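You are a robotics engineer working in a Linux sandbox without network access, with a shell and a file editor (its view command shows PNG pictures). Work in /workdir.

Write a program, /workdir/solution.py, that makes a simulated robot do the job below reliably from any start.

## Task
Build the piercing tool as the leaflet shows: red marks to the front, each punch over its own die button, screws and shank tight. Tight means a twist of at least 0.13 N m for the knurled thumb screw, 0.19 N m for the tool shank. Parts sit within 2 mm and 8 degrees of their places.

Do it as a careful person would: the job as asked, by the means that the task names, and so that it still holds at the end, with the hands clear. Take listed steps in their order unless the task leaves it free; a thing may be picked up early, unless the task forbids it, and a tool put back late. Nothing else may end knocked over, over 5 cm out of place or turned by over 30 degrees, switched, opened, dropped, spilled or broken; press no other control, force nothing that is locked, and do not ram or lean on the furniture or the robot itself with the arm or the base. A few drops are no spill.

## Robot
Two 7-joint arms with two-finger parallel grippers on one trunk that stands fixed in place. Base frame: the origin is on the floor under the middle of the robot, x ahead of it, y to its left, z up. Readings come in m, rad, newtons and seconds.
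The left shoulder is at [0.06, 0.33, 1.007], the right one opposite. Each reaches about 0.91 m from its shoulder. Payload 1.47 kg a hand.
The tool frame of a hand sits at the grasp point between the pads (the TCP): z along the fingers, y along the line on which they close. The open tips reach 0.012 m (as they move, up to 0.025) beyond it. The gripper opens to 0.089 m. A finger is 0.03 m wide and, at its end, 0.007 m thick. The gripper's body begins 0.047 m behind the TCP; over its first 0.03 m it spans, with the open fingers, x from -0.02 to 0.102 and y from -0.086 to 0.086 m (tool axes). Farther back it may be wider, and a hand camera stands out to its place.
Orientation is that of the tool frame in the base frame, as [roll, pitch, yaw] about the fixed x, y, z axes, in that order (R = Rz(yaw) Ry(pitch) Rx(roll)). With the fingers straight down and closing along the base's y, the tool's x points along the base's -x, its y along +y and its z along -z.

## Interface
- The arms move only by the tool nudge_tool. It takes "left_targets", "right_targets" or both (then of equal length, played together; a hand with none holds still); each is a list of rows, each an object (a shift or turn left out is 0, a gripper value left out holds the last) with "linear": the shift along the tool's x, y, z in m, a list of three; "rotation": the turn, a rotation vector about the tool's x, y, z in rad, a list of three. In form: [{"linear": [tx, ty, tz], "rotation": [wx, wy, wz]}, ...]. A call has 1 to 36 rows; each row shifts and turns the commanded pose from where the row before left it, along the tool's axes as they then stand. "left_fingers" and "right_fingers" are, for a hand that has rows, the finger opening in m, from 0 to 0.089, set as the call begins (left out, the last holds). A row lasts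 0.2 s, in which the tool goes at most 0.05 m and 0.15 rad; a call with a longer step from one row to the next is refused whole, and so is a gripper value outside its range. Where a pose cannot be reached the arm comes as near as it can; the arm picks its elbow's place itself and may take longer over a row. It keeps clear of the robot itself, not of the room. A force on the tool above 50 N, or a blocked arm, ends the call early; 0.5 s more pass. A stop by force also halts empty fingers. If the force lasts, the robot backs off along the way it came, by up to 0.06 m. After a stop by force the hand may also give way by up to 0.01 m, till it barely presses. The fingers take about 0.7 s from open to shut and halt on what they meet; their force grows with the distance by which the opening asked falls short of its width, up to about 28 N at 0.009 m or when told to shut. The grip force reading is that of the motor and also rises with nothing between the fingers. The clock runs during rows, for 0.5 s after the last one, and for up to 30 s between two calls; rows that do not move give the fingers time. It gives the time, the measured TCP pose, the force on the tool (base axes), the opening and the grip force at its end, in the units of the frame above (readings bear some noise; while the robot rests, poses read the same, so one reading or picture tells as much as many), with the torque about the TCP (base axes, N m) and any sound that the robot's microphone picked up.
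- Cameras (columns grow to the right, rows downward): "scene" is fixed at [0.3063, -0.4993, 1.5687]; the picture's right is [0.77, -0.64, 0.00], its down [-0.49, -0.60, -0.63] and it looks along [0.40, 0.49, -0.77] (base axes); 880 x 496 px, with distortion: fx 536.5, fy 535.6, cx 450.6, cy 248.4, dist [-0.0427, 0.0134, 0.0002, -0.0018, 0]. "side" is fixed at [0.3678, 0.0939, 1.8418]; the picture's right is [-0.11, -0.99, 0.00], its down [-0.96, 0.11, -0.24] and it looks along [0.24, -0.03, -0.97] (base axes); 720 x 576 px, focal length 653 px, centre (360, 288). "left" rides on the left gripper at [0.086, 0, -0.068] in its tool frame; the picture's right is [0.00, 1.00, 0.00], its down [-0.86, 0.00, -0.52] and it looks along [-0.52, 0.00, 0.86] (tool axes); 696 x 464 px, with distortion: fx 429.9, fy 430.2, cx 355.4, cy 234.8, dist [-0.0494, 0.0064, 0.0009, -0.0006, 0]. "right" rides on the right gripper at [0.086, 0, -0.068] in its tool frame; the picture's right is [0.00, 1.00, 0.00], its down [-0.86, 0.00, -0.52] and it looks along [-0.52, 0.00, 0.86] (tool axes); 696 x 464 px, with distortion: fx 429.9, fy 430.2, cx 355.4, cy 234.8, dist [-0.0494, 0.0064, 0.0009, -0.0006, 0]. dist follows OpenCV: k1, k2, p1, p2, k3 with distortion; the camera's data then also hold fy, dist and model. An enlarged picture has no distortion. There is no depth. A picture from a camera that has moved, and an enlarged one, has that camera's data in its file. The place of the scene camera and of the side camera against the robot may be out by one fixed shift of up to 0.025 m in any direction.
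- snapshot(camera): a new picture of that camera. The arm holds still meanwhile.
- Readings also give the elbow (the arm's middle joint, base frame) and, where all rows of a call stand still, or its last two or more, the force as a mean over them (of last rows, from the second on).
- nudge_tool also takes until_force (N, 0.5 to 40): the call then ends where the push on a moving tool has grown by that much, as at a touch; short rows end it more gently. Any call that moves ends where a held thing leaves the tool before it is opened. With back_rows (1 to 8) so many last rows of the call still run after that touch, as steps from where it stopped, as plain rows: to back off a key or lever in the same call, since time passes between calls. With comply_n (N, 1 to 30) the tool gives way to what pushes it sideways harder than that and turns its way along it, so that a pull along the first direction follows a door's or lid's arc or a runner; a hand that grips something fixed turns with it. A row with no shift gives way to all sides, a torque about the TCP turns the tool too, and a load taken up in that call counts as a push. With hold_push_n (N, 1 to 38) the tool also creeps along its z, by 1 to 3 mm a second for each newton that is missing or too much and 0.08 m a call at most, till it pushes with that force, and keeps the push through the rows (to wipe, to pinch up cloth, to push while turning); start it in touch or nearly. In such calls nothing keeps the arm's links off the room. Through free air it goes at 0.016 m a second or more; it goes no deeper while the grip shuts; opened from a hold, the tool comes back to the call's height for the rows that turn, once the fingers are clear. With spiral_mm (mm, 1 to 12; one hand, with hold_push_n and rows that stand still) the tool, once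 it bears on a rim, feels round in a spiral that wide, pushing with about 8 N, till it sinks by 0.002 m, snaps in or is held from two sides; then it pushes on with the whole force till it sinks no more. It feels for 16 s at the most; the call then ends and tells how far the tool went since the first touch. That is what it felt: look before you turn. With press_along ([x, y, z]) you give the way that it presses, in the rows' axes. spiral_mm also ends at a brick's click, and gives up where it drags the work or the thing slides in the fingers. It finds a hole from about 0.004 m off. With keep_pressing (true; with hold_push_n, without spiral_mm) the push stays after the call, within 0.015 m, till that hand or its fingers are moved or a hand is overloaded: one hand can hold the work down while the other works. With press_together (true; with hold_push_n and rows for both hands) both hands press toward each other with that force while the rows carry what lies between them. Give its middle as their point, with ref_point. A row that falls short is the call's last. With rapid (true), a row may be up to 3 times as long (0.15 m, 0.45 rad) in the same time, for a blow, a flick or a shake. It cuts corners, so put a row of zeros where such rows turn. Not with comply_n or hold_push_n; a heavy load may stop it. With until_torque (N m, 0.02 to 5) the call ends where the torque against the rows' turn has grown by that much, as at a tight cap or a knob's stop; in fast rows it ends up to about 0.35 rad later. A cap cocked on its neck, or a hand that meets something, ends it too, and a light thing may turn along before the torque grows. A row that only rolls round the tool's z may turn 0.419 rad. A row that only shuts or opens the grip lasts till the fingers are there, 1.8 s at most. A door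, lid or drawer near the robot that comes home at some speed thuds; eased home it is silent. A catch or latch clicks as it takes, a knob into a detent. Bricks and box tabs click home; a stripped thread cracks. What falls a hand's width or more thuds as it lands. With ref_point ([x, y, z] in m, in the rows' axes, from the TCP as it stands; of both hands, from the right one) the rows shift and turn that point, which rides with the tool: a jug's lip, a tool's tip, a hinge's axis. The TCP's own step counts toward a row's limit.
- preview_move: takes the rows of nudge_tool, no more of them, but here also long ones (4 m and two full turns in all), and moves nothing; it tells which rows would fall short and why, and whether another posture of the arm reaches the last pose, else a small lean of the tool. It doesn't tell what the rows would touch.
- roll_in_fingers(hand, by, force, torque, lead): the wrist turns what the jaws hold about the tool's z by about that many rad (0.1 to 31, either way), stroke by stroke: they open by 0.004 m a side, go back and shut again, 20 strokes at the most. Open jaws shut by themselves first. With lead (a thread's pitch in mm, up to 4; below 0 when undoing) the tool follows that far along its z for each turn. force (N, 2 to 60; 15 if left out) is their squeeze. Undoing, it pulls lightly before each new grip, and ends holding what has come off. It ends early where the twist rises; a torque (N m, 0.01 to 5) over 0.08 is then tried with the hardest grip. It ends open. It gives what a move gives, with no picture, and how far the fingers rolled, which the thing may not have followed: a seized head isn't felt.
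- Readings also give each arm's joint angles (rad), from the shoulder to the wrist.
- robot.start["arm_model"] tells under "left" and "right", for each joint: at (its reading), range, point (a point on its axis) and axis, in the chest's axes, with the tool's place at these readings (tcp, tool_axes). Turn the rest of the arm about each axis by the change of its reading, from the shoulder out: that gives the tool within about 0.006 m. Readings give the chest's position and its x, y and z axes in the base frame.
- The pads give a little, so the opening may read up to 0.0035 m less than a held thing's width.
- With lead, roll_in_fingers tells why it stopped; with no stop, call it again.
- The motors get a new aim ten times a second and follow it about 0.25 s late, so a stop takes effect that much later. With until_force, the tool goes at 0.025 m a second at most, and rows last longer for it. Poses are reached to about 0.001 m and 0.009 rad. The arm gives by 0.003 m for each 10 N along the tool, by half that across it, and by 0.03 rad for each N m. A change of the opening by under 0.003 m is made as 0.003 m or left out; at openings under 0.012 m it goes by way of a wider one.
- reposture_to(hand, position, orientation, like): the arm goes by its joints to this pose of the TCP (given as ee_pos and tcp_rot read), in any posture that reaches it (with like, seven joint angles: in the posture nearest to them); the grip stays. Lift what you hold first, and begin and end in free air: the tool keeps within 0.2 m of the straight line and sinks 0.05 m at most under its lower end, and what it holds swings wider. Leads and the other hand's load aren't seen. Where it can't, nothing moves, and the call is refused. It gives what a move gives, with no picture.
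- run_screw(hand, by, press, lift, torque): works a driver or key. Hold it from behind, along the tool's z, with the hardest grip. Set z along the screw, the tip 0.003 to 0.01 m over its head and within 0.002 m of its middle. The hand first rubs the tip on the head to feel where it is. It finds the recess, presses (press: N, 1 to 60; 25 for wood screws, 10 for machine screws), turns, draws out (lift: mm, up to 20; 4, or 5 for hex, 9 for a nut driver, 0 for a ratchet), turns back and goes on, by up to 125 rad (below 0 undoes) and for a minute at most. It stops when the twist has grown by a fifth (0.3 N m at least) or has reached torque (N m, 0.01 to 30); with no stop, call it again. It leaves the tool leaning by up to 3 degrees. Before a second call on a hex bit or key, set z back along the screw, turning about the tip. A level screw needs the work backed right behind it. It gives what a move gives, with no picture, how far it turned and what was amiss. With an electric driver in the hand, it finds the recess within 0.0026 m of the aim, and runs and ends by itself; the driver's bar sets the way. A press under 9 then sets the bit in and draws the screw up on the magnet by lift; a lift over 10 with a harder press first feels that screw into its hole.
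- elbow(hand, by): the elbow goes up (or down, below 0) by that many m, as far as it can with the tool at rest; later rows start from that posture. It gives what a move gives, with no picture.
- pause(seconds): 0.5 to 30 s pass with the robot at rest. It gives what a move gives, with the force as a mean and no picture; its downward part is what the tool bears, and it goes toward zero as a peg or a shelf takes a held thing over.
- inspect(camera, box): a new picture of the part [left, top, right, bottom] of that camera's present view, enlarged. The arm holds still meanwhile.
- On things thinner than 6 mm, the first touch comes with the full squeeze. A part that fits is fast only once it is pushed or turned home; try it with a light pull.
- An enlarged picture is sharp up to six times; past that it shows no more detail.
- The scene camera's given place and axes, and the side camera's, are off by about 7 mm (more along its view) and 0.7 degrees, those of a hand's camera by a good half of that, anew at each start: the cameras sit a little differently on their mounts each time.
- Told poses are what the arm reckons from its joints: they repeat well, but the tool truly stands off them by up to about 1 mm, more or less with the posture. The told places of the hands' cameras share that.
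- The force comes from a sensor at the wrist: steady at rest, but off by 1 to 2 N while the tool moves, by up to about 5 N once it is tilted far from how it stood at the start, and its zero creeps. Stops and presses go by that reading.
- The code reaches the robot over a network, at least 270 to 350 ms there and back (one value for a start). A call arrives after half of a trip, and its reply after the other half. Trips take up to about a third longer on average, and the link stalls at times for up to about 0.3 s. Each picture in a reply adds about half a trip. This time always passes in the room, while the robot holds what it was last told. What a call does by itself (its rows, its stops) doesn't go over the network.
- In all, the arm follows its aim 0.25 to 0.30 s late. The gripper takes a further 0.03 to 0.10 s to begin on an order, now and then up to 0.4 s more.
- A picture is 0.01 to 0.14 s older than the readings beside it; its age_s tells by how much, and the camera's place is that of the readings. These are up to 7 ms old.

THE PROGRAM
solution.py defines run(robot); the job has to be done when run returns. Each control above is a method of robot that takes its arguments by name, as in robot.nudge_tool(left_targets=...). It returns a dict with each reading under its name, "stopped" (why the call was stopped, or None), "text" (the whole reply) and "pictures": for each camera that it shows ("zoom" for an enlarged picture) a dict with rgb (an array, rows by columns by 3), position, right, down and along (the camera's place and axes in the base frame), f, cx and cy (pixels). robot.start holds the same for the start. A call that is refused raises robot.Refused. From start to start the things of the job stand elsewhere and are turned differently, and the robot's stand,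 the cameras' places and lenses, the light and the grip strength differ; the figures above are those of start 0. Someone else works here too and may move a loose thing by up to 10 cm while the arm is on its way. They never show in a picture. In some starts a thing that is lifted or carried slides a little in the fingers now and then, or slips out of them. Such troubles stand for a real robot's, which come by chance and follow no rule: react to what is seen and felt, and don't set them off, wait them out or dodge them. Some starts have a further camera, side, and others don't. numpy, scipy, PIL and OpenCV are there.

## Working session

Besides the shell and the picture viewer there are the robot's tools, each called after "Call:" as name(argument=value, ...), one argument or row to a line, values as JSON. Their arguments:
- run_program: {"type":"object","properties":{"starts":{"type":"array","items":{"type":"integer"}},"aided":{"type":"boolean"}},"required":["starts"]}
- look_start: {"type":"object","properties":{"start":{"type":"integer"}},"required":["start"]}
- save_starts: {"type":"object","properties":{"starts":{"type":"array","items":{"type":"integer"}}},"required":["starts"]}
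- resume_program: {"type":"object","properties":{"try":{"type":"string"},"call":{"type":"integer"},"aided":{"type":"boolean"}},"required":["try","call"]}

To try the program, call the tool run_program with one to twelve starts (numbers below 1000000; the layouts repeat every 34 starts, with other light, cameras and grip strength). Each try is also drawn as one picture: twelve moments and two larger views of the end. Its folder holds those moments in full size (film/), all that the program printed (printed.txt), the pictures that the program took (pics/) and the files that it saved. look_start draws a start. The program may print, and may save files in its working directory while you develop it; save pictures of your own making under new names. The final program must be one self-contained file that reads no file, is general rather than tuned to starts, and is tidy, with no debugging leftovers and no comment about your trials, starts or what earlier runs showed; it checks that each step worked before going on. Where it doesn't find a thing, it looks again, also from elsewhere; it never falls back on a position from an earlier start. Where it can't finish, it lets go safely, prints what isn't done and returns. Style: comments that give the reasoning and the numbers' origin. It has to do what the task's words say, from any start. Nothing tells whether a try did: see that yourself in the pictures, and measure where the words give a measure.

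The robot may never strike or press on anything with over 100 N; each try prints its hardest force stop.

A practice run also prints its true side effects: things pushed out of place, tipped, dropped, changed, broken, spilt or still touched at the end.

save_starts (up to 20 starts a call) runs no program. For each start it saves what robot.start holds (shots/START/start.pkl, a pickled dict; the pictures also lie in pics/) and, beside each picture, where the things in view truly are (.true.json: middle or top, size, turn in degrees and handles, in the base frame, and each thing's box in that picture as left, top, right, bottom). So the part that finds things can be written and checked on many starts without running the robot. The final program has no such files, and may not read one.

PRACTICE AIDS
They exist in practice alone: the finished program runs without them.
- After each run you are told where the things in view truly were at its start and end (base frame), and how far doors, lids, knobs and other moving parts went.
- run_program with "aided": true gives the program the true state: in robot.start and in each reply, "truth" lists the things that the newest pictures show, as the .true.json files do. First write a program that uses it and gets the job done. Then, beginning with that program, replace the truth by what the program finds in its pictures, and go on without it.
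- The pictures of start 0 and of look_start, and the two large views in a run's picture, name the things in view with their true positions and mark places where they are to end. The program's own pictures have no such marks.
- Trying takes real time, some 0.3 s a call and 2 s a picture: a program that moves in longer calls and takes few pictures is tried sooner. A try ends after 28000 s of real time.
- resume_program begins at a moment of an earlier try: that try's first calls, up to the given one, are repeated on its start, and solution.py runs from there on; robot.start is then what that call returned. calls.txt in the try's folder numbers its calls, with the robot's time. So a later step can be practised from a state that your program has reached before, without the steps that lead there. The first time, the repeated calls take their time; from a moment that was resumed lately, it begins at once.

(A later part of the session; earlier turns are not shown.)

```bash
cd /workdir && cat src/c_vision.py src/d_arm.py
```

```text
# ---------------------------------------------------------------- vision
# How far a first guess may be off, along (m) and about (rad) the thing's own axes.
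FREE = (0.03, 0.03, 0.03, 0.5, 0.5, 0.5)
LEVEL = (0.03, 0.03, 0.03, 1e-4, 1e-4, 0.5)
# Widths of the search for edges (mm), round by round, from a rough and from a good guess.
SEARCH = (3, 3, 2, 2, 1.4, 1, 0.7, 0.5, 0.35, 0.3, 0.3)
REFINE = (1, 0.7, 0.5, 0.35, 0.25, 0.2, 0.2)


class View:
    """One picture with the camera that took it."""

    def __init__(self, picture, tool, mount, gap):
        self.tool, self.mount, self.gap = tool, mount, gap
        self.fingers = [solid.moved(tool) for solid in finger_solids(gap)]
        self.focal = np.array([picture['f'], picture.get('fy', picture['f'])])
        self.centre = np.array([picture['cx'], picture['cy']]) - 0.5
        self.lens = picture.get('dist', [0] * 5)
        self.rgb = picture['rgb'].astype(np.float32)
        # Edges are judged on a log scale, so that shade and exposure matter little;
        # the offset keeps the grain of dark areas down.
        self.tone = np.log(cv2.GaussianBlur(self.rgb, (0, 0), 0.8) + 25)

    @property
    def camera(self):
        return self.tool @ self.mount

    def project(self, points):
        local = carry(inverse(self.camera), points)
        x, y = np.moveaxis(local[..., :2] / np.maximum(local[..., 2:], 1e-3), -1, 0)
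        k1, k2, p1, p2, k3 = self.lens
        r2 = np.minimum(x * x + y * y, 2)
        scale = 1 + r2 * (k1 + r2 * (k2 + r2 * k3))
        bent = np.stack([x * scale + 2 * p1 * x * y + p2 * (r2 + 2 * x * x),
                         y * scale + 2 * p2 * x * y + p1 * (r2 + 2 * y * y)], -1)
        return bent * self.focal + self.centre

    def sees(self, points, hidden_by=()):
        """Which points lie in the picture with nothing known in front of them."""
        pixels, eye = self.project(points), self.camera[:3, 3]
        seen = ((pixels > 3) & (pixels < np.array(self.rgb.shape[1::-1]) - 4)).all(-1)
        for solid in hidden_by:
            seen &= ~solid.hides(eye, points, -0.2 * MM)
        return seen

    def colours(self, points):
        return sample(self.rgb, self.project(points)[None])[0]


def sample(image, pixels):
    pixels = pixels.astype(np.float32)
    return cv2.remap(image, pixels[..., 0], pixels[..., 1], cv2.INTER_LINEAR,
                     borderMode=cv2.BORDER_REPLICATE)


def measure_edges(view, shape, frame, blur, hidden_by=()):
    """Look to either side of each visible edge point for the picture's edge.

    Returns the points, the directions across the line of sight in which they were
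    searched, the distances to the edges found (m), how plain these are (0 to 1) and
    the loops that the points belong to.
    """
    eye = view.camera[:3, 3]
    points, tangents, loops = shape.edges(carry(inverse(frame), eye))
    points, tangents = carry(frame, points), tangents @ frame[:3, :3].T
    seen = view.sees(points, [s.moved(frame) for s in shape.solids] + list(hidden_by))
    points, tangents = points[seen], tangents[seen]
    across = unit(np.cross(tangents, points - eye))
    if not len(points):
        return points, across, np.zeros(0), np.zeros(0), loops[seen]
    pixel = np.median(np.linalg.norm(points - eye, axis=1)) / view.focal[0]
    blur = max(blur, pixel)
    step = max(0.7 * pixel, blur / 6)
    offsets = np.arange(-np.ceil(3 * blur / step), np.ceil(3 * blur / step) + 1) * step
    borders = np.r_[offsets - step / 2, offsets[-1] + step / 2]
    lines = points[:, None] + borders[:, None] * across[:, None]
    tones = sum(sample(view.tone, view.project(lines + along * tangents[:, None]))
                for along in np.array([-1, 0, 1]) * max(1.5 * pixel, 0.3 * MM)) / 3
    # Change of tone over about the width of a sharp edge.
    change = np.linalg.norm(np.diff(tones, axis=1), axis=2) * max(1, 2.5 * pixel / step)
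    # Peaks count, and a faint edge nearly as much as a strong one beside it.
    crest = (change / (ndimage.maximum_filter1d(change, 5, axis=1) + 1e-9)) ** 4
    plain = crest * change ** 2 / (change ** 2 + 0.15 ** 2)
    votes = plain * np.exp(-0.5 * (offsets / blur) ** 2)
    found = (votes ** 2 @ offsets) / ((votes ** 2).sum(1) + 1e-12)
    return points, across, found, votes.max(1), loops[seen]


# support: the share of the edges that were found. spread: the covariance of the pose in its own axes.
Fit = namedtuple('Fit', 'frame support spread')


def fit(views, shape, frame, blurs, doubt=FREE, hidden_by=()):
    """Move a shape till its edges lie on those of the pictures.

    blurs: the widths of the search (mm), round by round. doubt: how far off the first
    guess may be along and about its own axes, or the covariance of that.
    """
    spread = np.diag(np.square(doubt)) if np.ndim(doubt) == 1 else doubt
    result, prior, state = Fit(frame, 0.0, spread), np.linalg.inv(spread), np.zeros(6)
    for blur in np.asarray(blurs) * MM:
        measured = [measure_edges(view, shape, frame, blur, view.fingers + list(hidden_by)) for view in views]
        points, across, found, plain, _ = map(np.concatenate, zip(*measured))
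        if len(found) < 12:
            break
        rows = np.hstack([across @ frame[:3, :3], np.cross(points - frame[:3, 3], across) @ frame[:3, :3]])
        change = np.zeros(6)
        for _ in range(4):
            # Neighbouring points share their errors, so each counts as if it were 2 blurs off.
            weight = plain / (1 + ((found - rows @ change) / (0.5 * blur)) ** 2) / (2 * blur) ** 2
            spread = np.linalg.inv((rows.T * weight) @ rows + prior)
            change = spread @ ((rows.T * weight) @ found - prior @ state)
        state += change
        frame = changed(frame, change)
        result = Fit(frame, plain.mean(), spread)
    return result


def calibrate(views, base):
    """Find where the camera of these views sits on its tool, in place, and return the base's pose.

    Each view shows the level base from another side, and the open pads at their known
    place. Told poses are off by up to 1 mm and bevels blur the base's size, hence its
    distance, so every sighting is allowed that much for itself.
    """
    mount, sightings = views[0].mount, []
    for view in views:
        bare = copy(view)
        bare.fingers = []
        for shape, guess in ((BASE, base), (PADS, view.tool @ PADS_ON_TOOL)):
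            found = fit([view if shape is BASE else bare], shape, guess, SEARCH, (0.01,) * 3 + (0.02,) * 3)
            sight = np.r_[carry(inverse(found.frame), view.camera[:3, 3]), 0, 0, 0] * 0.008
            slack = np.diag(np.square([0.5 * MM] * 3 + [DEG, DEG, 0.1 * DEG if shape is BASE else DEG]))
            if found.support > 0.3:
                weigh = np.linalg.cholesky(np.linalg.inv(found.spread + slack + np.outer(sight, sight))).T
                sightings.append((view.tool, inverse(view.camera) @ found.frame, shape is BASE, weigh))

    def poses(state):
        return changed(mount, state[:6]), changed(base, np.insert(state[6:], 3, [0, 0]))

    def misses(state):
        camera, place = poses(state)
        return np.concatenate([state[:6] / np.repeat([5 * MM, DEG], 3)] + [
            weigh @ difference(tool @ camera @ seen, place if is_base else tool @ PADS_ON_TOOL)
            for tool, seen, is_base, weigh in sightings])
    mount[:], base = poses(least_squares(misses, np.zeros(10), loss='soft_l1', x_scale=MM).x)
    return base


def likeness(views, shape, frame, hidden_by=(), least=0.3):
    """How well the pictures bear out a shape at a pose, from 0 to 1.

    Every loop counts alike, since the plates differ only in some of their holes. The
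    face must have its colour, a marked plate must show red at its mark, and at least
    that share of the edges must be in sight.
    """
    edges, tints = [], {shape.hue: [], RED: []}
    for view in views:
        screens = view.fingers + list(hidden_by)
        edges.append(measure_edges(view, shape, frame, 0.6 * MM, screens)[3:])
        for hue, points in ((shape.hue, shape.face), (RED, shape.mark)):
            if hue is not None and points is not None:
                points = carry(frame, points)
                tints[hue] += list(hues(view.colours(points))[view.sees(points, screens), hue])
    plain, loops = map(np.concatenate, zip(*edges))
    if len(plain) < max(least * (~shape.under).sum(), 12):
        return 0.0
    numbers, counts = np.unique(loops, return_counts=True)
    score = np.average([plain[loops == number].mean() for number in numbers], weights=np.minimum(counts, 16))
    return score * np.prod([min(1, 0.5 + np.mean(tint)) for tint in tints.values() if tint])


def hues(rgb):
    """How RED, how WARM (brass, brown board) and how GREY colours are; the green table is none of them."""
    red, green, blue = np.moveaxis(np.log(rgb + 10), -1, 0)
    warm = np.clip((red - blue - 0.3) / 0.2, 0, 1)
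    return np.stack([np.clip((red - green - 1.2 * np.abs(green - blue) - 0.2) / 0.3, 0, 1), warm,
                     np.clip((0.18 - green + (red + blue) / 2) / 0.1, 0, 1) * (1 - warm)], -1)


class Plan:
    """Pictures redrawn as one map of the table, each spot from its steepest view.

    The map is true for what lies at one height, or that far above a relief.
    """
    CELL = 2 * MM

    def __init__(self, views, height, relief=None, hidden_by=()):
        x, y = np.meshgrid(np.arange(420, 1080) * MM, np.arange(-560, 640) * MM)
        fine = np.stack([x, y, height + (relief.ground(x, y) if relief else 0 * x)], -1)
        self.points = (fine[::2, ::2] + fine[1::2, 1::2]) / 2
        self.layers = np.zeros(self.points.shape[:2] + (5,), np.float32)
        self.rgb = np.zeros(self.points.shape, np.float32)
        steepest = np.zeros(self.points.shape[:2])
        for view in views:
            # Edges are taken at twice the map's grain, with their direction as a doubled angle.
            pixels = view.project(fine)
            tone = sample(view.tone, pixels)
            slope = cv2.Sobel(tone, -1, 1, 0) / 4 + 1j * cv2.Sobel(tone, -1, 0, 1) / 4
            edge = (slope ** 2).sum(2)
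            edge = edge / (np.abs(edge) + 0.15 ** 2)
            layers = cv2.resize(np.dstack([edge.real, edge.imag, sample(view.rgb, pixels)]).astype(np.float32),
                                None, fx=0.5, fy=0.5, interpolation=cv2.INTER_AREA)
            steep = unit(view.camera[:3, 3] - self.points)[..., 2]
            better = steep > steepest
            better[better] = view.sees(self.points[better])
            better[better] = view.sees(self.points[better], view.fingers + list(hidden_by))
            steepest[better], self.rgb[better] = steep[better], layers[better, 2:]
            self.layers[better] = np.hstack([layers[better, :2], hues(layers[better, 2:])])
        self.seen = steepest > 0
        self.layers[..., 2 + RED] = cv2.dilate(self.layers[..., 2 + RED], np.ones((3, 3)))
        self.layers = cv2.GaussianBlur(self.layers, (0, 0), 0.7)

    def matches(self, shape, yaws, count=5, posture=pose()):
        """The likeliest poses of a shape in some posture, whose outline lies at the map's height."""
        points, tangents, _ = shape.edges(carry(inverse(posture), 100 * EZ))
        points, tangents = carry(posture, points), tangents @ posture[:3, :3].T
        face = carry(posture, shape.face if posture[2, 2] > 0.9 else 0.3 * shape.middle + 0.7 * shape.skin)
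        half = int(np.linalg.norm(points[:, :2], axis=1).max() / self.CELL) + 3
        size = [fft.next_fast_len(length + 2 * half, True) for length in self.seen.shape]
        spectrum = fft.rfft2(np.moveaxis(self.layers, 2, 0), size)
        found = []
        for yaw in yaws:
            spin = np.exp(1j * yaw)
            edge = -(tangents[:, :2] @ [1, 1j] * spin) ** 2
            marks = [(0, points, edge.real), (1, points, edge.imag), (2 + shape.hue, face, 0.3)]
            scores = 0
            for layer, where, weight in marks + [(2 + RED, shape.mark, 0.15)] * (shape.mark is not None):
                cells = -where[:, :2] @ [1, 1j] * spin / self.CELL
                pattern = np.zeros(size, np.float32)
                np.add.at(pattern, (np.rint(cells.imag).astype(int), np.rint(cells.real).astype(int)),
                          weight / len(where))
                scores = scores + spectrum[layer] * fft.rfft2(pattern)
            scores = fft.irfft2(scores, size)[:self.seen.shape[0], :self.seen.shape[1]].copy()
            for _ in range(max(3, count // 3)):
                _, score, _, cell = cv2.minMaxLoc(scores)
                cv2.circle(scores, cell, 8, -1, -1)
                found.append((score, self.points[cell[1], cell[0]], yaw))
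        best = []
        for _, place, yaw in sorted(found, key=lambda match: -match[0]):
            frame = pose(place - np.median(points[:, 2]) * EZ, turn(yaw * EZ))
            if all(np.any(apart(frame, other) > (10 * MM, 20 * DEG)) for other in best):
                best.append(frame)
            if len(best) == count:
                break
        return [frame @ posture for frame in best]


# ---------------------------------------------------------------- the arms
# From robot.start["arm_model"]: stretched, the wrist is 0.649 m from the shoulder;
# it sits 0.247 m behind the TCP and 0.076 m beside the tool's axis.
STRETCH, WRIST_BACK, WRIST_ASIDE = 0.649, 0.2468, 0.076
# The elbow joint reads 0.40 rad when the arm is straight.
STRETCHED_ELBOW = 0.5
# A row at full pace, within the limits of 0.05 m and 0.15 rad even on a slope.
STEP, SWING = 36 * MM, 0.13
# The arm makes a small step as 1 mm or 0.009 rad or not at all, so it ends up to two
# thirds of that off its aim.
DEAD_BAND = np.repeat([0.65 * MM, 0.006], 3)


def eased(rows):
    """Shares of a way, row by row; a gentle start and end keep what is held from sliding."""
    speeds = np.ones(int(np.ceil(rows - 1e-6)))
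    if rows > 1:
        speeds = np.r_[0.35, 0.7, speeds[2:], 0.7, 0.35]
    return np.cumsum(speeds) / max(speeds.sum(), 1)


def split_spin(axes):
    """Tool axes as a turn about the vertical and the lean that is left over."""
    way = np.cross(-EZ, axes[:, 2])
    lean = unit(way) * np.arctan2(np.linalg.norm(way), -axes[2, 2])
    spin = yaw_of(turn(-lean) @ axes)
    return spin, turn(-spin * EZ) @ lean


class Arm:
    """One arm with its gripper and hand camera."""

    def __init__(self, robot, name):
        self.robot, self.name = robot, name
        start = robot.start
        model, chest = start['arm_model'][name], pose(start['chest position'], np.transpose(start['chest axes']))
        self.pivots, self.pivot_axes = carry(chest, model['point']), model['axis'] @ chest[:3, :3].T
        self.model_tool = chest @ pose(model['tcp'], np.transpose(model['tool_axes']))
        self.model_joints, self.ranges = np.array(model['at']), np.transpose(model['range'])
        self.shoulder = self.pivots[0]
        self.side = np.sign(self.shoulder[1])
        # bias: from the readings to the poses that come with pictures. load: the width of what is held.
        self.bias, self.load = np.zeros(6), None
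        self.read(start)
        self.aim, self.parked = self.tool, False
        self.park = pose([0.42, 0.38 * self.side, 1.04], leaning(0., 15 * DEG))
        picture = start['pictures'][name]
        self.size = np.array(picture['rgb'].shape[1::-1])
        self.told_mount = inverse(self.tool) @ self.told_camera(picture)
        self.mount, self.lacks = self.told_mount.copy(), []
        self.wide_view = View(picture, self.tool, self.mount, self.gap)

    def read(self, reply):
        def value(key):
            return np.array(reply[f'{self.name}_{key}'])
        self.tool = changed(pose(value('ee_pos'), Rotation.from_euler('xyz', value('tcp_rot')).as_matrix()), self.bias)
        self.force, self.torque = value('wrist_force'), value('ft_torque')
        self.gap, self.joints = float(value('finger_gap')), value('joint angles')
        self.stopped = reply['stopped']

    # ---- looking

    @staticmethod
    def told_camera(picture):
        axes = np.stack([picture['right'], picture['down'], picture['along']], 1)
        return pose(picture['position'], Rotation.from_matrix(axes).as_matrix())

    def look(self, points=None, margin=8 * MM):
        """A picture, enlarged to these points if any are given."""
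        frame = None
        if points is not None:
            self.wide_view.tool = self.tool
            pixels = self.wide_view.project(points)
            near = np.linalg.norm(points - self.wide_view.camera[:3, 3], axis=1).min()
            half = np.ptp(pixels, axis=0) / 2 + margin / near * self.wide_view.focal
            share = max((2 * half / self.size).max(), 1 / 6)
            if share < 0.9:
                half = share * self.size / 2
                middle = np.clip((pixels.min(0) + pixels.max(0)) / 2, half, self.size - half)
                frame = [int(v) for v in np.r_[middle - half, middle + half]]
        reply = self.robot.inspect(camera=self.name, box=frame) if frame else self.robot.snapshot(camera=self.name)
        picture = reply['pictures']['zoom' if frame else self.name]
        # The camera's told place is steadier than the reading of the tool, and newer.
        tool = self.told_camera(picture) @ inverse(self.told_mount)
        self.lacks.append(difference(tool, self.tool) - self.bias)
        self.bias += 0.5 * np.clip(difference(self.tool, tool), -DEAD_BAND, DEAD_BAND)
        self.tool = tool
        return View(picture, tool, self.mount, self.gap)

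    def trim(self, views):
        """Make the tool poses that come with pictures agree with the readings, in these views too."""
        lack = np.median(self.lacks, axis=0)
        self.told_mount, self.bias = inverse(changed(pose(), lack)) @ self.told_mount, np.zeros(6)
        for view in views:
            view.tool = changed(view.tool, lack)

    def viewpoint(self, target, distance, swing=0.0, lean=31 * DEG):
        """The tool pose that aims the camera at target; with a lean of 31 degrees it looks straight down."""
        axes = leaning(self.bearing(target) + swing, lean)
        return pose(target - axes @ (self.mount[:3, 3] + distance * self.mount[:3, 2]), axes)

    # ---- reach

    def bearing(self, place):
        way = np.asarray(place) - self.shoulder
        return np.arctan2(way[..., 1], way[..., 0])

    def spare_reach(self, tools):
        """How much farther the wrist could go than these tool poses need."""
        way = tools[..., :3, 3] - WRIST_BACK * tools[..., :3, 2] - self.shoulder
        along = (way * tools[..., :3, 2]).sum(-1)
        across = np.sqrt((way * way).sum(-1) - along ** 2)
        return STRETCH - np.hypot(along, across - WRIST_ASIDE)

    def twist(self, tools):
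        """About what the last joint reads at these poses; it ends at 175 degrees."""
        z = tools[..., :3, 2]
        way = tools[..., :3, 3] - WRIST_BACK * z - self.shoulder
        return np.arctan2(-(way * tools[..., :3, 1]).sum(-1), (way * tools[..., :3, 0]).sum(-1))

    def kinematics(self, joints):
        """The tool's pose at these joint angles, and how it moves with each of them."""
        turns = turn(self.pivot_axes * (joints - self.model_joints)[:, None])
        links = pose(self.pivots - (turns @ self.pivots[..., None])[..., 0], turns)
        for number in range(1, 7):
            links[number] = links[number - 1] @ links[number]
        tool = links[6] @ self.model_tool
        axes = (links[:, :3, :3] @ self.pivot_axes[..., None])[..., 0]
        pivots = (links[:, :3, :3] @ self.pivots[..., None])[..., 0] + links[:, :3, 3]
        return tool, np.hstack([np.cross(axes, tool[:3, 3] - pivots), axes]).T

    def rehearse(self, poses):
        """The joint angles after these poses and the worst lag behind them; None if out of reach.

        The arm follows a path with the least motion of its joints, and so does this.
        """
        joints, lag = self.joints, 0
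        for goal in list(poses) + [poses[-1]] * 2:
            for share in (0.3, 0.5, 1, 1):
                tool, jacobian = self.kinematics(joints)
                miss = np.r_[goal[:3, 3] - tool[:3, 3], turn_vector(goal[:3, :3] @ tool[:3, :3].T)]
                joints = joints + share * jacobian.T @ np.linalg.solve(jacobian @ jacobian.T + 1e-3 * np.eye(6), miss)
            lag = max(lag, np.abs(miss).max())
            if lag > 0.05 or joints[3] < STRETCHED_ELBOW or np.any(
                    (joints < self.ranges[0] + 0.05) | (joints > self.ranges[1] - 0.05)):
                return None
        return (joints, lag) if np.abs(miss).max() < 2 * MM else None

    # ---- moving

    def between(self, start, goal, sway=0.0, retreat=0.0):
        """The way to goal as a function of its share, and the rows that it takes at full pace.

        The tool turns the way round that keeps off the last joint's end. Midway it is
        tipped sideways by sway and drawn toward the shoulder by retreat.
        """
        (spin0, lean0), (spin1, lean1) = split_spin(start[:3, :3]), split_spin(goal[:3, :3])
        bearing0, bearing1 = self.bearing(start[:3, 3]), self.bearing(goal[:3, 3])
        spin = wrap(spin1 - bearing1) - wrap(spin0 - bearing0) + bearing1 - bearing0
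        way, outward = goal[:3, 3] - start[:3, 3], turn(EZ * (bearing0 + bearing1) / 2)[:, 0]

        def poses(shares):
            shares, bulge = shares[:, None], np.sin(np.pi * shares)[:, None]
            axes = turn((spin0 + shares * spin) * EZ) @ turn(lean0 + shares * (lean1 - lean0))
            return pose(start[:3, 3] + shares * way - retreat * bulge * outward,
                        turn(sway * bulge * outward) @ axes @ leaning(0., 0.))
        tenths = poses(np.linspace(0, 1, 11))
        steps = inverse(tenths[:-1]) @ tenths[1:]
        return poses, 10 * max(np.linalg.norm(steps[:, :3, 3], axis=1).max() / STEP,
                               np.linalg.norm(turn_vector(steps[:, :3, :3]), axis=1).max() / SWING)

    def path(self, start, goal, pace=1.0):
        poses, rows = self.between(start, goal)
        return list(poses(eased(rows / pace)))

    def path_over(self, goal, relief, points, *detour):
        """Up, across and down to goal, no higher than these points of the tool need to clear the relief."""
        poses, rows = self.between(self.aim, goal, *detour)
        shares = np.r_[0, eased(rows)]
        close = np.interp(np.arange(3 * len(shares) - 2) / 3, np.arange(len(shares)), shares)
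        checked, path = poses(close), poses(shares)
        least = checked[:, 2, 3] + relief.rise(checked, points, 12) + 12 * MM
        heights = np.maximum(path[:, 2, 3], ndimage.maximum_filter1d(least, 5, mode='nearest')[::3])
        # No dips, and no slope that a row cannot take.
        heights = np.minimum(np.maximum.accumulate(heights), np.maximum.accumulate(heights[::-1])[::-1])
        count = np.arange(len(heights))
        path[:, 2, 3] = (heights - 0.8 * STEP * np.abs(count - count[:, None])).max(1)
        return self.path(self.aim, path[0]) + list(path[1:]) + self.path(path[-1], goal)

    def route(self, goal, relief, points):
        """A path over the relief that leaves the arm in a plain posture, or None.

        At a lean of about 45 degrees the hand is in line with the forearm. Passing close
        by that spins the wrist, which then lags or ends up flipped, at a cost in reach;
        a sway on the way keeps clear of it or picks the side to pass on.
        """
        best, least = None, np.inf
        for retreat, sway in product((0, 0.06, 0.14), np.array([0, -8, 8, -16, 16, -24, 24, -34, 34]) * DEG):
            if least < 0.6 + 20 * retreat:
                break
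            path = self.path_over(goal, relief, points, sway, retreat) + [goal]
            joints, lag = self.rehearse(path) or (np.zeros(7), np.inf)
            cost = 0.2 * (joints[2] ** 2 + joints[4] ** 2) + 150 * lag + abs(sway)
            if cost < least:
                best, least = path, cost
        return best

    def follow(self, poses, fingers=None, **options):
        """Run through these poses. Returns why the move ended early, if it did."""
        if fingers is not None:
            options[self.name + '_fingers'] = float(np.clip(fingers, 0, OPEN))
        for first in range(0, len(poses), 36):
            rows = []
            for goal in poses[first:first + 36]:
                step = inverse(self.aim) @ goal
                rows.append({'linear': step[:3, 3].tolist(),
                             'rotation': turn_vector(step[:3, :3]).tolist()})
                self.aim = goal
            self.read(self.robot.nudge_tool(**{self.name + '_targets': rows}, **options))
            # Rows are relative, so the aim is only a belief, which each reading improves.
            lack = 0.6 * difference(self.tool, self.aim) * (not self.stopped)
            self.aim = changed(self.tool, np.clip(lack, -DEAD_BAND, DEAD_BAND))
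            if self.load and self.gap < self.load - 4 * MM:
                self.load = None
                raise Trouble('it slipped out of the fingers')
            if self.stopped:
                break
        return self.stopped

    def move(self, goal, pace=1.0, **options):
        """Go straight to goal; a last row that stands still lets the arm catch up."""
        return self.follow(self.path(self.aim, goal, pace) + [goal], **options)

    def lift(self, height, **options):
        return self.move(shifted(self.aim, EZ * height), **options)

    def settle(self, goal, points, within, is_free):
        """Bring these points of the tool over their places at goal, more closely than the dead band.

        Where in the band a longer move ends is a matter of chance, so the tool steps
        aside, where it is free to, and comes back till the readings are right.
        """
        self.move(goal)
        for attempt in range(12):
            miss = np.abs(carry(self.tool, points) - carry(goal, points))
            if np.hypot(*miss[:, :2].T).max() < within * (1 + attempt / 6) and miss[:, 2].mean() < 1.5 * MM:
                break
            aside = shifted(goal, turn(2.4 * attempt * EZ) @ [7 * MM, 0, 5 * MM])
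            self.follow([aside if is_free(aside) else goal, goal, goal])

    def set_fingers(self, gap):
        return self.follow([self.aim], fingers=gap)

    def straighten(self, goal):
        """Go to goal by the joints, into the plain posture with the elbow up."""
        bearing = -self.side * self.bearing(goal[:3, 3])
        self.read(self.robot.reposture_to(
            hand=self.name, position=goal[:3, 3].tolist(),
            orientation=Rotation.from_matrix(goal[:3, :3]).as_euler('xyz').tolist(),
            like=[float(bearing), 0.3, 0, 1.8, 0, 0.7, 0]))
        self.aim = goal
```

```bash
cd /workdir && cat src/e_grips.py src/f_scene.py
```

```text
# ---------------------------------------------------------------- grips
AZIMUTHS = np.arange(0, 360, 10) * DEG
ROUND = len(AZIMUTHS)
# tool: the hand's pose in the part's frame. costs: for that pose turned about the part's z to each azimuth.
Grip = namedtuple('Grip', 'tool width costs')
ANY_WAY = np.ones(ROUND, bool)
# With the pads on a plate's long sides; on a button's round side, or one of them flat on its flat.
ACROSS = np.abs(wrap(AZIMUTHS, np.pi)) < DEG
OFF_THE_FLAT = ACROSS | (np.abs(wrap(AZIMUTHS, np.pi)) > 45 * DEG)


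def grips(width, top, depths, suits=ANY_WAY, leans=range(0, 55, 5), offsets=(0,), frame=pose()):
    """Ways to hold a part, with measures in mm and degrees.

    The base stands at the very end of an upright hand's reach, so the hand leans about
    the line on which the fingers close; a corner of the pads is then their lowest point.
    depths: of that corner below the top. suits: the azimuths that do. offsets: along x.
    """
    result = []
    for lean, depth, offset in product(np.multiply(leans, DEG), depths, offsets):
        # The place on the pad's tip edge that has the middle of the contact over it.
        inward = np.clip(depth / (3 * abs(np.sin(lean)) + 1e-6), 4, 15)
        edge = np.array([np.copysign(15 - inward, -lean) * MM, 0, tip_reach(width * MM)])
        place, axes = np.array([offset, 0, top - depth + inward * abs(np.sin(lean))]) * MM, leaning(0., lean)
        # Deep, upright grips near the middle hold best.
        cost = 0.4 * (lean / (30 * DEG)) ** 2 + 3 * (1 - depth / max(depths)) + ((offset - offsets[0]) / 15) ** 2
        result.append(Grip(frame @ pose(place - axes @ edge, axes), width * MM, np.where(suits, cost, np.inf)))
    return result


def plate_grips(width, height, depths):
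    return grips(width, height, depths, ACROSS, range(-20, 50, 5), sorted(range(-24, 25, 6), key=abs))


def side_grips(width, heights, depths, suits=ANY_WAY):
    """Ways to take a round part that lies on its side: at these heights along it, that far past its axis.

    To stand it up the hand turns by 90 degrees, from as far back as its camera allows
    to as far forward as its wrist does, or the other way.
    """
    return [grip for way in (-1, 1) for grip in grips(
        width, 0, depths, suits, (-40, -35, -30, 0, 25, 50, 55, 60), np.multiply(heights, way),
        pose(axes=turn(-way * 90 * DEG * EY)))]


# ---------------------------------------------------------------- the job's parts

class Thing:
    """Something on the table; frame is None till it has been found."""

    def __init__(self, name, shape):
        self.name, self.shape, self.frame = name, shape, None

    @property
    def solids(self):
        return [] if self.frame is None else [solid.moved(self.frame) for solid in self.shape.solids]

    @property
    def middle(self):
        return carry(self.frame, self.shape.middle)


class Part(Thing):
    """A part of the tool, with measures in mm.

    seat: where on the base it is put. guide: the name of the thing that it is lined up
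    with. entry: how far above the seat it first meets something. drop: how far above the
    seat it may be let go, to slide home. turns: in how many ways round it fits.
    thread: how far it is then screwed down, and twist: how tightly (N m).
    """

    def __init__(self, name, shape, grips, seat, guide, entry, drop, turns=1, side_grips=(), thread=0, twist=0):
        super().__init__(name, shape)
        self.grips, self.side_grips, self.turns = grips, list(side_grips), turns
        self.seat, self.guide, self.twist = at_mm(*seat), guide, twist
        self.entry, self.drop, self.thread = entry * MM, drop * MM, thread * MM
        self.is_plate = name not in TRAY_PLACES
        self.on_tray, self.fallen, self.seated, self.done = not self.is_plate, False, False, False
        # The points that must be over their places when it goes in: its axis, or a plate's ends.
        self.leading = np.outer([-0.4, 0.4], EX) * np.ptp(shape.hull[:, 0]) * self.is_plate

    def posture(self, tilt=0, roll=0):
        """Its pose on level ground when it is rolled about its axis and tipped over, in degrees."""
        frame = pose(axes=turn(tilt * DEG * EY) @ turn(roll * DEG * EZ))
        lowest = carry(frame, self.shape.skin)[:, 2].min()
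        return shifted(frame, -np.r_[carry(frame, self.shape.middle)[:2] * (tilt > 0), lowest])

    @property
    def stands(self):
        """Whether it can stand by itself, which a pin with a head cannot."""
        return self.shape.solids[0].distance(EZ * MM) < 0


def leaflet_steps():
    """The parts in the order of the leaflet's steps 2 to 12."""
    sides = ('left', 'right')
    return [
        *[Part(f'{side} dowel pin', DOWEL, grips(8, 47, (22, 16)), (*at, -12), 'base', 12, 2, ROUND,
               side_grips(8, (30, 36, 42), [2.8])) for side, at in zip(sides, DOWEL_HOLES)],
        Part('packing plate', PACKING, plate_grips(56, 6, (10, 7.5, 5)), (0, 0, 0), 'base', 35, 6),
        Part('die plate', DIE, plate_grips(56, 13, (14, 11.5, 9)), (0, 0, 6), 'base', 29, 3),
        *[Part(f'{kind} die button', BUTTONS[kind], grips(17, 13, (7, 5.5), OFF_THE_FLAT), (x, 0, 6), 'die plate',
               13, 9, 1, side_grips(17, (6.5, 10.5, 14), (7.5, 5.5), OFF_THE_FLAT)) for kind, x in STATIONS.items()],
        Part('stripper plate', STRIPPER, plate_grips(56, 12, (11, 8.5)), (0, 0, 19), 'base', 16, 2),
        *[Part(f'{side} thumb screw', SCREW, grips(20, 52, (15, 12, 9)), (*at, 0), 'stripper plate', 31, 10, ROUND,
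               side_grips(20, (44, 48), (8, 5)), thread=5, twist=0.13) for side, at in zip(sides, SCREW_HOLES)],
        *[Part(f'{side} die spring', SPRING, grips(26, 56, (32, 24)), (x, 0, 0), 'base', PILLAR_HEIGHT, 45, ROUND,
               side_grips(26, (34, 44), (11, 7))) for side, x in zip(sides, PILLARS)],
        Part('punch holder', HOLDER, plate_grips(46, 12, (13, 10)) + grips(10, 34, (20, 16)), (0, 0, 56), 'base', 44, 3),
        *[Part(f'{kind} punch', PUNCHES[kind], grips(16, 52, (12, 9, 6.5)), (x, 0, 24), 'punch holder', 44, 20, turns,
               side_grips(16, (48, 51), (6.5, 4.5))) for (kind, x), turns in zip(STATIONS.items(), (ROUND, 4, 2, 1))],
        Part('backing plate', BACKING, plate_grips(36, 8, (12, 9, 7)), (0, 0, 76), 'base', 24, 2, 2),
        Part('tool shank', SHANK, grips(25, 42, (30, 22)), (0, 0, 90), 'base', 5, 0, ROUND,
             side_grips(25, (24, 32), (11, 7)), thread=6, twist=0.19)]


# ---------------------------------------------------------------- the scene
# Where a part is to be put: as in Part, and with no guide for a bare spot.
Place = namedtuple('Place', 'frame guide entry drop')


class Scene:
    """What is known of the table and of the things on it."""

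    def __init__(self):
        self.parts = leaflet_steps()
        fixtures = [Thing(*named) for named in (('base', BASE), ('tray', TRAY), ('rack', RACK),
                                                ('stand', STAND), ('leaflet', LEAFLET))]
        self.things = {thing.name: thing for thing in fixtures + self.parts}
        self.base = self.things['base']
        # Till the base has told the table's height, the usual one of a bench serves.
        self.table = 0.74

    def solids(self, *without):
        return [solid for thing in self.things.values() if thing not in without for solid in thing.solids]

    def relief(self, *without):
        return Relief(self.solids(*without), self.table)

    def skyline(self, *without):
        """The relief to travel over, as if the tallest loose thing could be anywhere."""
        # That is a spring on the tray; before the survey, reckon with the pillars' height.
        known = self.things['tray'].frame is not None
        floor = TRAY_HEIGHT + 56 if known else BASE_HEIGHT + PILLAR_HEIGHT
        return Relief(self.solids(*without), self.table + floor * MM)

    def seat_of(self, part):
        """Where a part belongs, going by the thing that it is lined up with."""
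        guide = self.things[part.guide]
        frame = guide.frame @ (part.seat if guide is self.base else inverse(guide.seat) @ part.seat)
        return Place(frame, guide, part.entry, part.drop)

    def tray_place(self, part):
        tray, place = self.things['tray'], TRAY_PLACES[part.name]
        return Place(tray.frame @ at_mm(*place), tray, -place[2] * MM, -place[2] * MM / 2)

    def is_seated(self, part):
        """Whether a part's frame is at its seat, or down the thread from there, as nearly as pictures can tell."""
        step = difference(self.seat_of(part).frame, part.frame)
        return (np.hypot(*step[:2]) < 2 * MM and -part.thread - 3 * MM < step[2] < 2.5 * MM
                and tilt_of(part.frame) < 4 * DEG and abs(wrap(step[5], 2 * np.pi / part.turns)) < 8 * DEG)

    def candidates(self, views, plans, shape, doubt, hidden_by=(), count=3, guesses=()):
        """Poses of a shape that the pictures bear out, the best first, each with its likeness."""
        yaws = np.arange(-180, 0 if shape.mark is None else 180, 4) * DEG
        guesses = [*guesses] + [frame for plan in plans for frame in plan.matches(shape, yaws, count)]
        frames = [fit(views, shape, frame, SEARCH, doubt, hidden_by).frame for frame in guesses]
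        return sorted(((likeness(views, shape, frame, hidden_by), frame) for frame in frames),
                      key=lambda match: -match[0])

    def find_base(self, views):
        for lift in (0, -0.03, 0.03):
            plan = Plan(views, self.table + BASE_HEIGHT * MM + lift)
            score, frame = self.candidates(views, [plan], BASE, LEVEL)[0]
            if score > 0.5:
                self.base.frame = frame
                return True
        return False

    def find_plates(self, views, plates):
        """Give each plate the place that suits it best, and no place to two of them."""
        # Their tops are about 13 mm above the table, or 27 mm on the rails.
        plans = [Plan(views, self.table + height * MM) for height in (13, 27)]
        matches = [(score, frame, plate) for plate in plates for score, frame in
                   self.candidates(views, plans, plate.shape, (0.01,) * 3 + (0.3, 0.15, 0.1))]
        for plate in plates:
            plate.frame = None
        for score, frame, plate in sorted(matches, key=lambda match: -match[0]):
            taken = any(apart(frame, part.frame)[0] < 30 * MM for part in self.parts if part.frame is not None)
            if plate.frame is None and score > 0.35 and not taken:
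                plate.frame = frame

    def find_tray(self, views):
        """Find the tray, and with it the small parts that still wait on it."""
        tray = self.things['tray']
        plan = Plan(views, self.table + TRAY_HEIGHT * MM)
        score, frame = self.candidates(views, [plan], TRAY, (0.01, 0.01, 0.001, 1e-4, 1e-4, 0.1))[0]
        if score < 0.5:
            return

        def springs_show(way):
            tops = carry(way, np.array([np.add(place, (10, 0, 54)) * MM for name, place in TRAY_PLACES.items()
                                        if 'spring' in name]))
            return sum((hues(view.colours(tops))[:, WARM] * view.sees(tops)).sum() for view in views)
        # Its outline is the same both ways round; the yellow springs tell the rear.
        tray.frame = max((frame, frame @ at_mm(yaw=np.pi)),
                         key=springs_show if tray.frame is None else lambda way: -apart(way, tray.frame)[1])
        for part in self.parts:
            if part.on_tray:
                part.frame = self.tray_place(part).frame

    def find_fixtures(self, views):
        """Find the things that the hands only have to keep clear of."""
        plates = [solid for part in self.parts for solid in part.solids]
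        plan, on_table = Plan(views, self.table + 4 * MM), (0.01, 0.01, 0.001, 1e-4, 1e-4, 0.1)
        # Plates may hide most of the rack; the packing plate waits on its front end.
        packing = self.things['packing plate'].frame
        guesses = [] if packing is None else [on_floor(packing, self.table) @ at_mm(y=128)]
        self.things['rack'].frame = self.candidates(views, [plan], RACK, on_table, plates, 8, guesses)[0][1]
        backing = self.things['backing plate'].frame
        if backing is not None:
            under = on_floor(backing, self.table)
            self.things['stand'].frame = fit(views, STAND, under, SEARCH, np.divide(on_table, 3), plates).frame
        feet = plan.matches(LEAFLET, np.arange(-130, -50, 1.5) * DEG)
        self.things['leaflet'].frame = next((foot for foot in feet if foot[0, 3] > self.base.frame[0, 3]), None)

    def expected(self, part):
        """Poses that a part may well have: where it was, in its seat or stuck on the way in, or on the tray."""
        seat = self.seat_of(part)
        frames = [shifted(seat.frame, EZ * height) for height in np.arange(-part.thread, seat.entry, 5 * MM)]
        if not part.is_plate and self.things['tray'].frame is not None:
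            frames.append(self.tray_place(part).frame)
        return frames + [part.frame] * (part.frame is not None)

    def rate(self, views, part, guesses, blurs):
        """Fit a part from each guess. Returns scores and poses, the best first.

        What floats, or is sunk in other things, scores less, unless the part is expected there.
        """
        relief, hidden, expected = self.relief(part), self.solids(part), np.array(self.expected(part))
        doubt = (0.01,) * 3 + (0.2,) * 3 if part.is_plate else (5 * MM, 5 * MM, 1.5 * MM, 0.05, 0.05, 0.2)
        rated = []
        for guess in guesses:
            frame = fit(views, part.shape, guess, blurs, spread_about(guess, part.shape.middle, doubt), hidden).frame
            amiss = abs(relief.rise(frame, part.shape.skin, 0))
            if tilt_of(frame) < 15 * DEG and np.linalg.norm(expected[:, :3, 3] - frame[:3, 3], axis=1).min() < 4 * MM:
                amiss = 0
            rated.append((likeness(views, part.shape, frame, hidden) - np.clip(50 * amiss - 0.15, 0, 0.35), frame))
        return sorted(rated, key=lambda match: -match[0])

    def suspects(self, view, part):
        """Where one wide picture suggests that a moved or fallen part may be, the likeliest first."""
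        guesses = self.expected(part)
        if part.is_plate:
            # On the table, on rails, on the base or across the pins.
            for height in (13, 27, 40, 60):
                guesses += Plan([view], self.table + height * MM).matches(part.shape, np.arange(0, 360, 4) * DEG)
        else:
            relief, hidden = self.relief(part), self.solids(part)
            for tilt in (90, 0 if part.stands else 180):
                posture = part.posture(tilt)
                height = carry(posture, part.shape.middle)[2] * (1 if tilt == 90 else 2)
                plan = Plan([view], height, relief, hidden)
                guesses += plan.matches(part.shape, np.arange(0, 360, 7.5 if tilt else 90) * DEG, 30, posture)
        return self.rate([view], part, guesses, SEARCH)
```

```bash
cd /workdir && cat src/g_plans.py
```

```text
# ---------------------------------------------------------------- planning
# On each side, the fingers come down past a part with this much room, and let go by that much.
ROOM, RELEASE = 4 * MM, 2.5 * MM
# The cost of a hand that clears its surroundings sideways by no more than so many mm.
TIGHTNESS = {7: 0, 4: 0.5, 2: 2, 1: 6}
# A part is set down on the way if that saves more than this.
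DETOUR = 6
# How far a part may slide down in the fingers and still be held.
SLIDE = 20 * MM

# tool: the hand's pose in the part's frame. drop: how far above the place the hand has to stop.
Carry = namedtuple('Carry', 'cost arm tool width place drop')
Push = namedtuple('Push', 'cost arm tool gap way')
Stroke = namedtuple('Stroke', 'cost arm tool width angle')


def cheapest(plans):
    return min((plan for plan in plans if np.isfinite(plan.cost)), key=lambda plan: plan.cost, default=None)


def strain(arm, tools, rise=0.1):
    """The cost of tool poses for an arm's last joint, and for its reach there and that much higher."""
    spare = np.minimum(arm.spare_reach(tools), arm.spare_reach(shifted(tools, EZ * rise)))
    twist = np.abs(arm.twist(tools))
    cost = (np.maximum(35 * MM - spare, 0) / (14 * MM)) ** 2 + (twist / (100 * DEG)) ** 4
    return np.where((spare > 4 * MM) & (twist < 158 * DEG) & (tools[..., 2, 2] < -0.4), cost, np.inf)


def crowding(relief, tools, points, allowed=0.0):
    """The cost of tool poses for want of room, and how far they must stay above their places."""
    costs, rises = np.full(len(tools), np.inf), np.zeros(len(tools))
    left = np.arange(len(tools))
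    for clearance, tightness in TIGHTNESS.items():
        rise = np.maximum(relief.rise(tools[left], points, clearance) + 0.9 * MM, 0)
        cost = np.where(rise <= allowed, tightness + rise / (6 * MM), np.inf)
        better = cost < costs[left]
        costs[left[better]], rises[left[better]] = cost[better], rise[better]
        left = left[costs[left] > tightness]
    return costs, rises


class Planner:
    """Ways to move one part, with all else as it stands.

    Costs come as arrays by arm, azimuth and grip. held: the grip that a hand has on it now.
    """

    def __init__(self, arms, scene, part, held=None):
        self.arms, self.scene, self.part, self.relief = arms, scene, part, scene.relief(part)
        self.held, self.upright = held, tilt_of(part.frame) < 30 * DEG
        tools, widths, costs = zip(*part.grips + part.side_grips * (not self.upright) + [held] * bool(held))
        self.tools = pose(axes=turn(np.outer(AZIMUTHS, EZ)))[:, None] @ np.array(tools)
        self.widths, self.costs = np.array(widths), np.transpose(costs)
        # Turning a part that fits several ways round is stepping through the azimuths. A profile
        # is kept the way round that it came, as long as that is known.
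        price = 4 if 1 < part.turns < ROUND and not (part.is_plate or part.fallen) else 0.2
        self.steps = {step: price * (step > 0) for step in range(0, ROUND, ROUND // part.turns)}

    def holding(self, frame, room=ROOM, drop=0.0, rise=None):
        """For the part at that pose: the costs, and how far it must stay above."""
        tools, suited = frame @ self.tools, np.isfinite(self.costs)
        costs, rises = np.full((2,) + suited.shape, np.inf), np.zeros(suited.shape)
        # Unless told otherwise, it has to be lifted over the pillars.
        rise = rise or self.scene.base.frame[2, 3] + (PILLAR_HEIGHT + 12) * MM + SLIDE - frame[2, 3]
        costs[:, suited] = [strain(arm, tools[suited], rise) for arm in self.arms]
        for width in np.unique(self.widths):
            chosen = np.isfinite(costs).any(0) & (self.widths == width)
            crowded, rises[chosen] = crowding(self.relief, tools[chosen], hand_points(width, width + 2 * room), drop)
            costs[:, chosen] += crowded
        return costs, rises

    def any_turn(self, putting):
        return np.min([np.roll(putting, -step, 1) + price for step, price in self.steps.items()], 0)

    def carry(self, taking, place, putting, rises):
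        """The best single grip, given the costs at both ends."""
        plans = []
        for step, price in self.steps.items():
            total = self.costs + taking + np.roll(putting, -step, 1) + price
            arm, row, column = np.unravel_index(total.argmin(), total.shape)
            turned = place._replace(frame=place.frame @ at_mm(yaw=AZIMUTHS[step]))
            plans.append(Carry(total.min(), self.arms[arm], self.tools[row, column], self.widths[column],
                               turned, rises[(row + step) % ROUND, column]))
        return min(plans, key=lambda plan: plan.cost)

    def next_move(self, regrip=False):
        """The plan for the part's next move. regrip: the grip that it is held by will not do for the seat."""
        seat = self.scene.seat_of(self.part)
        seating, rises = self.holding(seat.frame, RELEASE, seat.drop)
        if self.held:
            taking = np.full(seating.shape, np.inf)
            taking[[bool(arm.load) for arm in self.arms], 0, -1] = 0
            seating[..., -1] += np.inf if regrip else 0
        else:
            taking = self.holding(self.part.frame)[0]
        plans = [self.carry(taking, seat, seating, rises)]
        # No detour can do better than the cheapest grips at both ends.
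        if plans[0].cost < min((self.costs + seating).min() + taking.min(), seating.min() + 3) + DETOUR:
            return plans[0]
        if np.isfinite(taking).any():
            stops = [(place, *self.holding(place.frame, ROOM, place.drop)) for place in self.resting_places()]
            # What is still to come after each stop, by way of one more stop at the most.
            onward = self.any_turn(seating)
            for _ in range(2):
                rest = [DETOUR + np.where(rises > 0, np.inf, self.costs + costs + onward).min()
                        for _, costs, rises in stops]
                onward = np.min([onward] + [self.any_turn(stop[1]) + cost for stop, cost in zip(stops, rest)], 0)
            plans += [self.carry(taking, place, costs + min(cost, 100 if self.held else np.inf), rises)
                      for (place, costs, rises), cost in zip(stops, rest)]
        if self.part.is_plate and (cheapest(plans) is None or taking.min() > DETOUR) and not self.held:
            plans += self.pushes()
        if cheapest(plans) is None:
            raise Trouble('no hand can get at it')
        return cheapest(plans)

    def resting_places(self):
        """Places to leave the part for a new grip: upright, or on its side if it has fallen."""
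        part = self.part
        if part.stands:
            # A squat part stays upright after a short drop.
            drop = 7 * MM if part.shape.middle[2] < 7 * MM and not self.upright else 0
            yield from self.free_spots(pose(), np.arange(0, 360 / part.turns, 15 if part.is_plate else 30), drop)
        else:
            yield self.scene.tray_place(part)
        if not self.upright and not part.is_plate:
            roll = np.arctan2(part.frame[2, 1], -part.frame[2, 0]) / DEG * (abs(part.frame[2, 2]) < 0.7)
            yield from self.free_spots(part.posture(90, roll), range(0, 360, 30), 4 * MM)

    def free_spots(self, posture, yaws, drop):
        """Free, level places near the robot, on the table or for a plate on rails: a few for each yaw."""
        scene, part = self.scene, self.part
        supports = [scene.things['rack'], scene.things['stand']] * part.is_plate
        support = Relief([solid for thing in supports for solid in thing.solids], scene.table)
        others = scene.relief(part, *supports)
        points = np.unique(carry(posture, part.shape.skin) * [1, 1, 0], axis=0)
        # The table's front edge is 0.225 m before the base's middle, and a fence closes it on the left.
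        # A part that can roll is left well inside.
        front, left = scene.base.frame[0, 3] - (0.215 if part.is_plate else 0.16), 0.52
        spots = np.array(list(product(np.arange(front, front + 0.2, 0.01), np.arange(-0.4, left, 0.01), [0])))
        for yaw in np.multiply(yaws, DEG):
            places = pose(spots, turn(yaw * EZ))
            corners = spots[:, None] + carry(at_mm(yaw=yaw) @ posture, part.shape.hull)
            places = places[(corners[..., 0].min(1) > front) & (corners[..., 1].max(1) < left)]
            places = places[others.rise(places, points, 12 if part.is_plate else 35) < scene.table + MM]
            # It lies firmly if each of its outer quarters is borne at the same height.
            places[:, 2, 3] = support.rise(places, points, 4)
            for signs in product((-1, 1), repeat=2):
                quarter = (points[:, :2] * signs > 0.3 * points[:, :2].max(0)).all(1)
                places = places[support.rise(places, points[quarter], 0) > -MM] if part.is_plate else places
            for _ in range(3):
                if len(places):
                    far = np.min([np.linalg.norm(places[:, :3, 3] - arm.shoulder, axis=1) for arm in self.arms], 0)
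                    place = places[(far + 0.15 * np.abs(places[:, 1, 3] - part.frame[1, 3])).argmin()]
                    places = places[np.linalg.norm(places[:, :3, 3] - place[:3, 3], axis=1) > 0.06]
                    yield Place(place @ posture, None, 0.0, drop)

    def pushes(self):
        """Ways to slide a plate with the tips of both fingers against one of its sides."""
        part, plans = self.part, []
        body, around = part.shape.solids[0], self.scene.relief()
        points = body.surface(5 * MM)
        sunk = max(self.relief.rise(part.frame, points, 0), 0)
        for heading in np.arange(4) * 90 * DEG:
            ahead, sideways = turn(heading * EZ)[:, :2].T
            gap = min(2 * np.abs(sideways) @ body.half - 24 * MM, 80 * MM)
            fingers, tools = np.vstack([solid.surface(2 * MM) for solid in finger_solids(gap)[:6]]), []
            for azimuth, lean, height in product((heading, heading + np.pi), range(0, 55, 10), (2, 6)):
                axes = leaning(azimuth, lean * DEG)
                tips = fingers @ axes.T
                rise = min(height * MM, 2 * body.half[2] - 4 * MM) - tips[:, 2].min()
                lead = (tips[tips[:, 2] + rise < 2 * body.half[2] + 2 * MM] @ ahead).max()
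                tools.append(pose(EZ * rise - ahead * (np.abs(ahead) @ body.half + lead + 4 * MM), axes))
            tools, hand = np.array(tools), hand_points(gap)
            costs = np.array([strain(arm, part.frame @ tools) for arm in self.arms])
            costs += crowding(around, part.frame @ tools, hand)[0] + np.arange(len(tools)) % 2
            # Two tips steer it through any bend that is wider than the plate is long.
            for bend, slant in product(np.array([-1, -0.4, 0, 0.4, 1]) / (np.abs(sideways) @ body.half), (-0.3, 0, 0.3)):
                way, worst = [part.frame], costs
                while len(way) < 16 and np.isfinite(worst).any():
                    forward = unit(way[-1][:3, :3] @ (ahead + slant * sideways) * [1, 1, 0]) * 10 * MM
                    way = way + [shifted(turned_about(way[-1], way[-1][:3, 3], EZ * bend * 10 * MM), forward)]
                    if self.relief.rise(way[-1], points, 2) > sunk + 2 * MM:
                        break
                    hands = way[-1] @ tools
                    worst = np.maximum(worst, np.array([strain(arm, hands) for arm in self.arms])
                                       + crowding(self.relief, hands, hand)[0])
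                    arm, tool = np.unravel_index(worst.argmin(), worst.shape)
                    if len(way) % 2 and np.isfinite(worst.min()):
                        # If it cannot be taken from there either, it has at least come nearer.
                        far = min(np.linalg.norm(way[-1][:3, 3] - arm.shoulder) for arm in self.arms)
                        onward = min((self.costs + self.holding(way[-1])[0]).min(), 100 * far)
                        plans.append(Push(worst.min() + 0.2 * len(way) + 2 * DETOUR + 2 * onward,
                                          self.arms[arm], tools[tool], gap, way))
        return plans

    def stroke(self, seat):
        """The best way to turn a threaded part clockwise, right down to its seat."""
        steps = np.arange(ROUND // 2 + 1)
        costs = 0.5 * self.costs + self.holding(seat, rise=35 * MM)[0]
        # A stroke is as good as the worst of its poses, and short ones cost time.
        total = np.maximum.accumulate([np.roll(costs, step, 1) for step in steps])[1:]
        total += 12 / AZIMUTHS[steps[1:], None, None, None]
        step, arm, row, column = np.unravel_index(total.argmin(), total.shape)
        if np.isinf(total.min()):
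            raise Trouble('no hand has room to turn it')
        return Stroke(total.min(), self.arms[arm], self.tools[row, column], self.widths[column], AZIMUTHS[step + 1])
```

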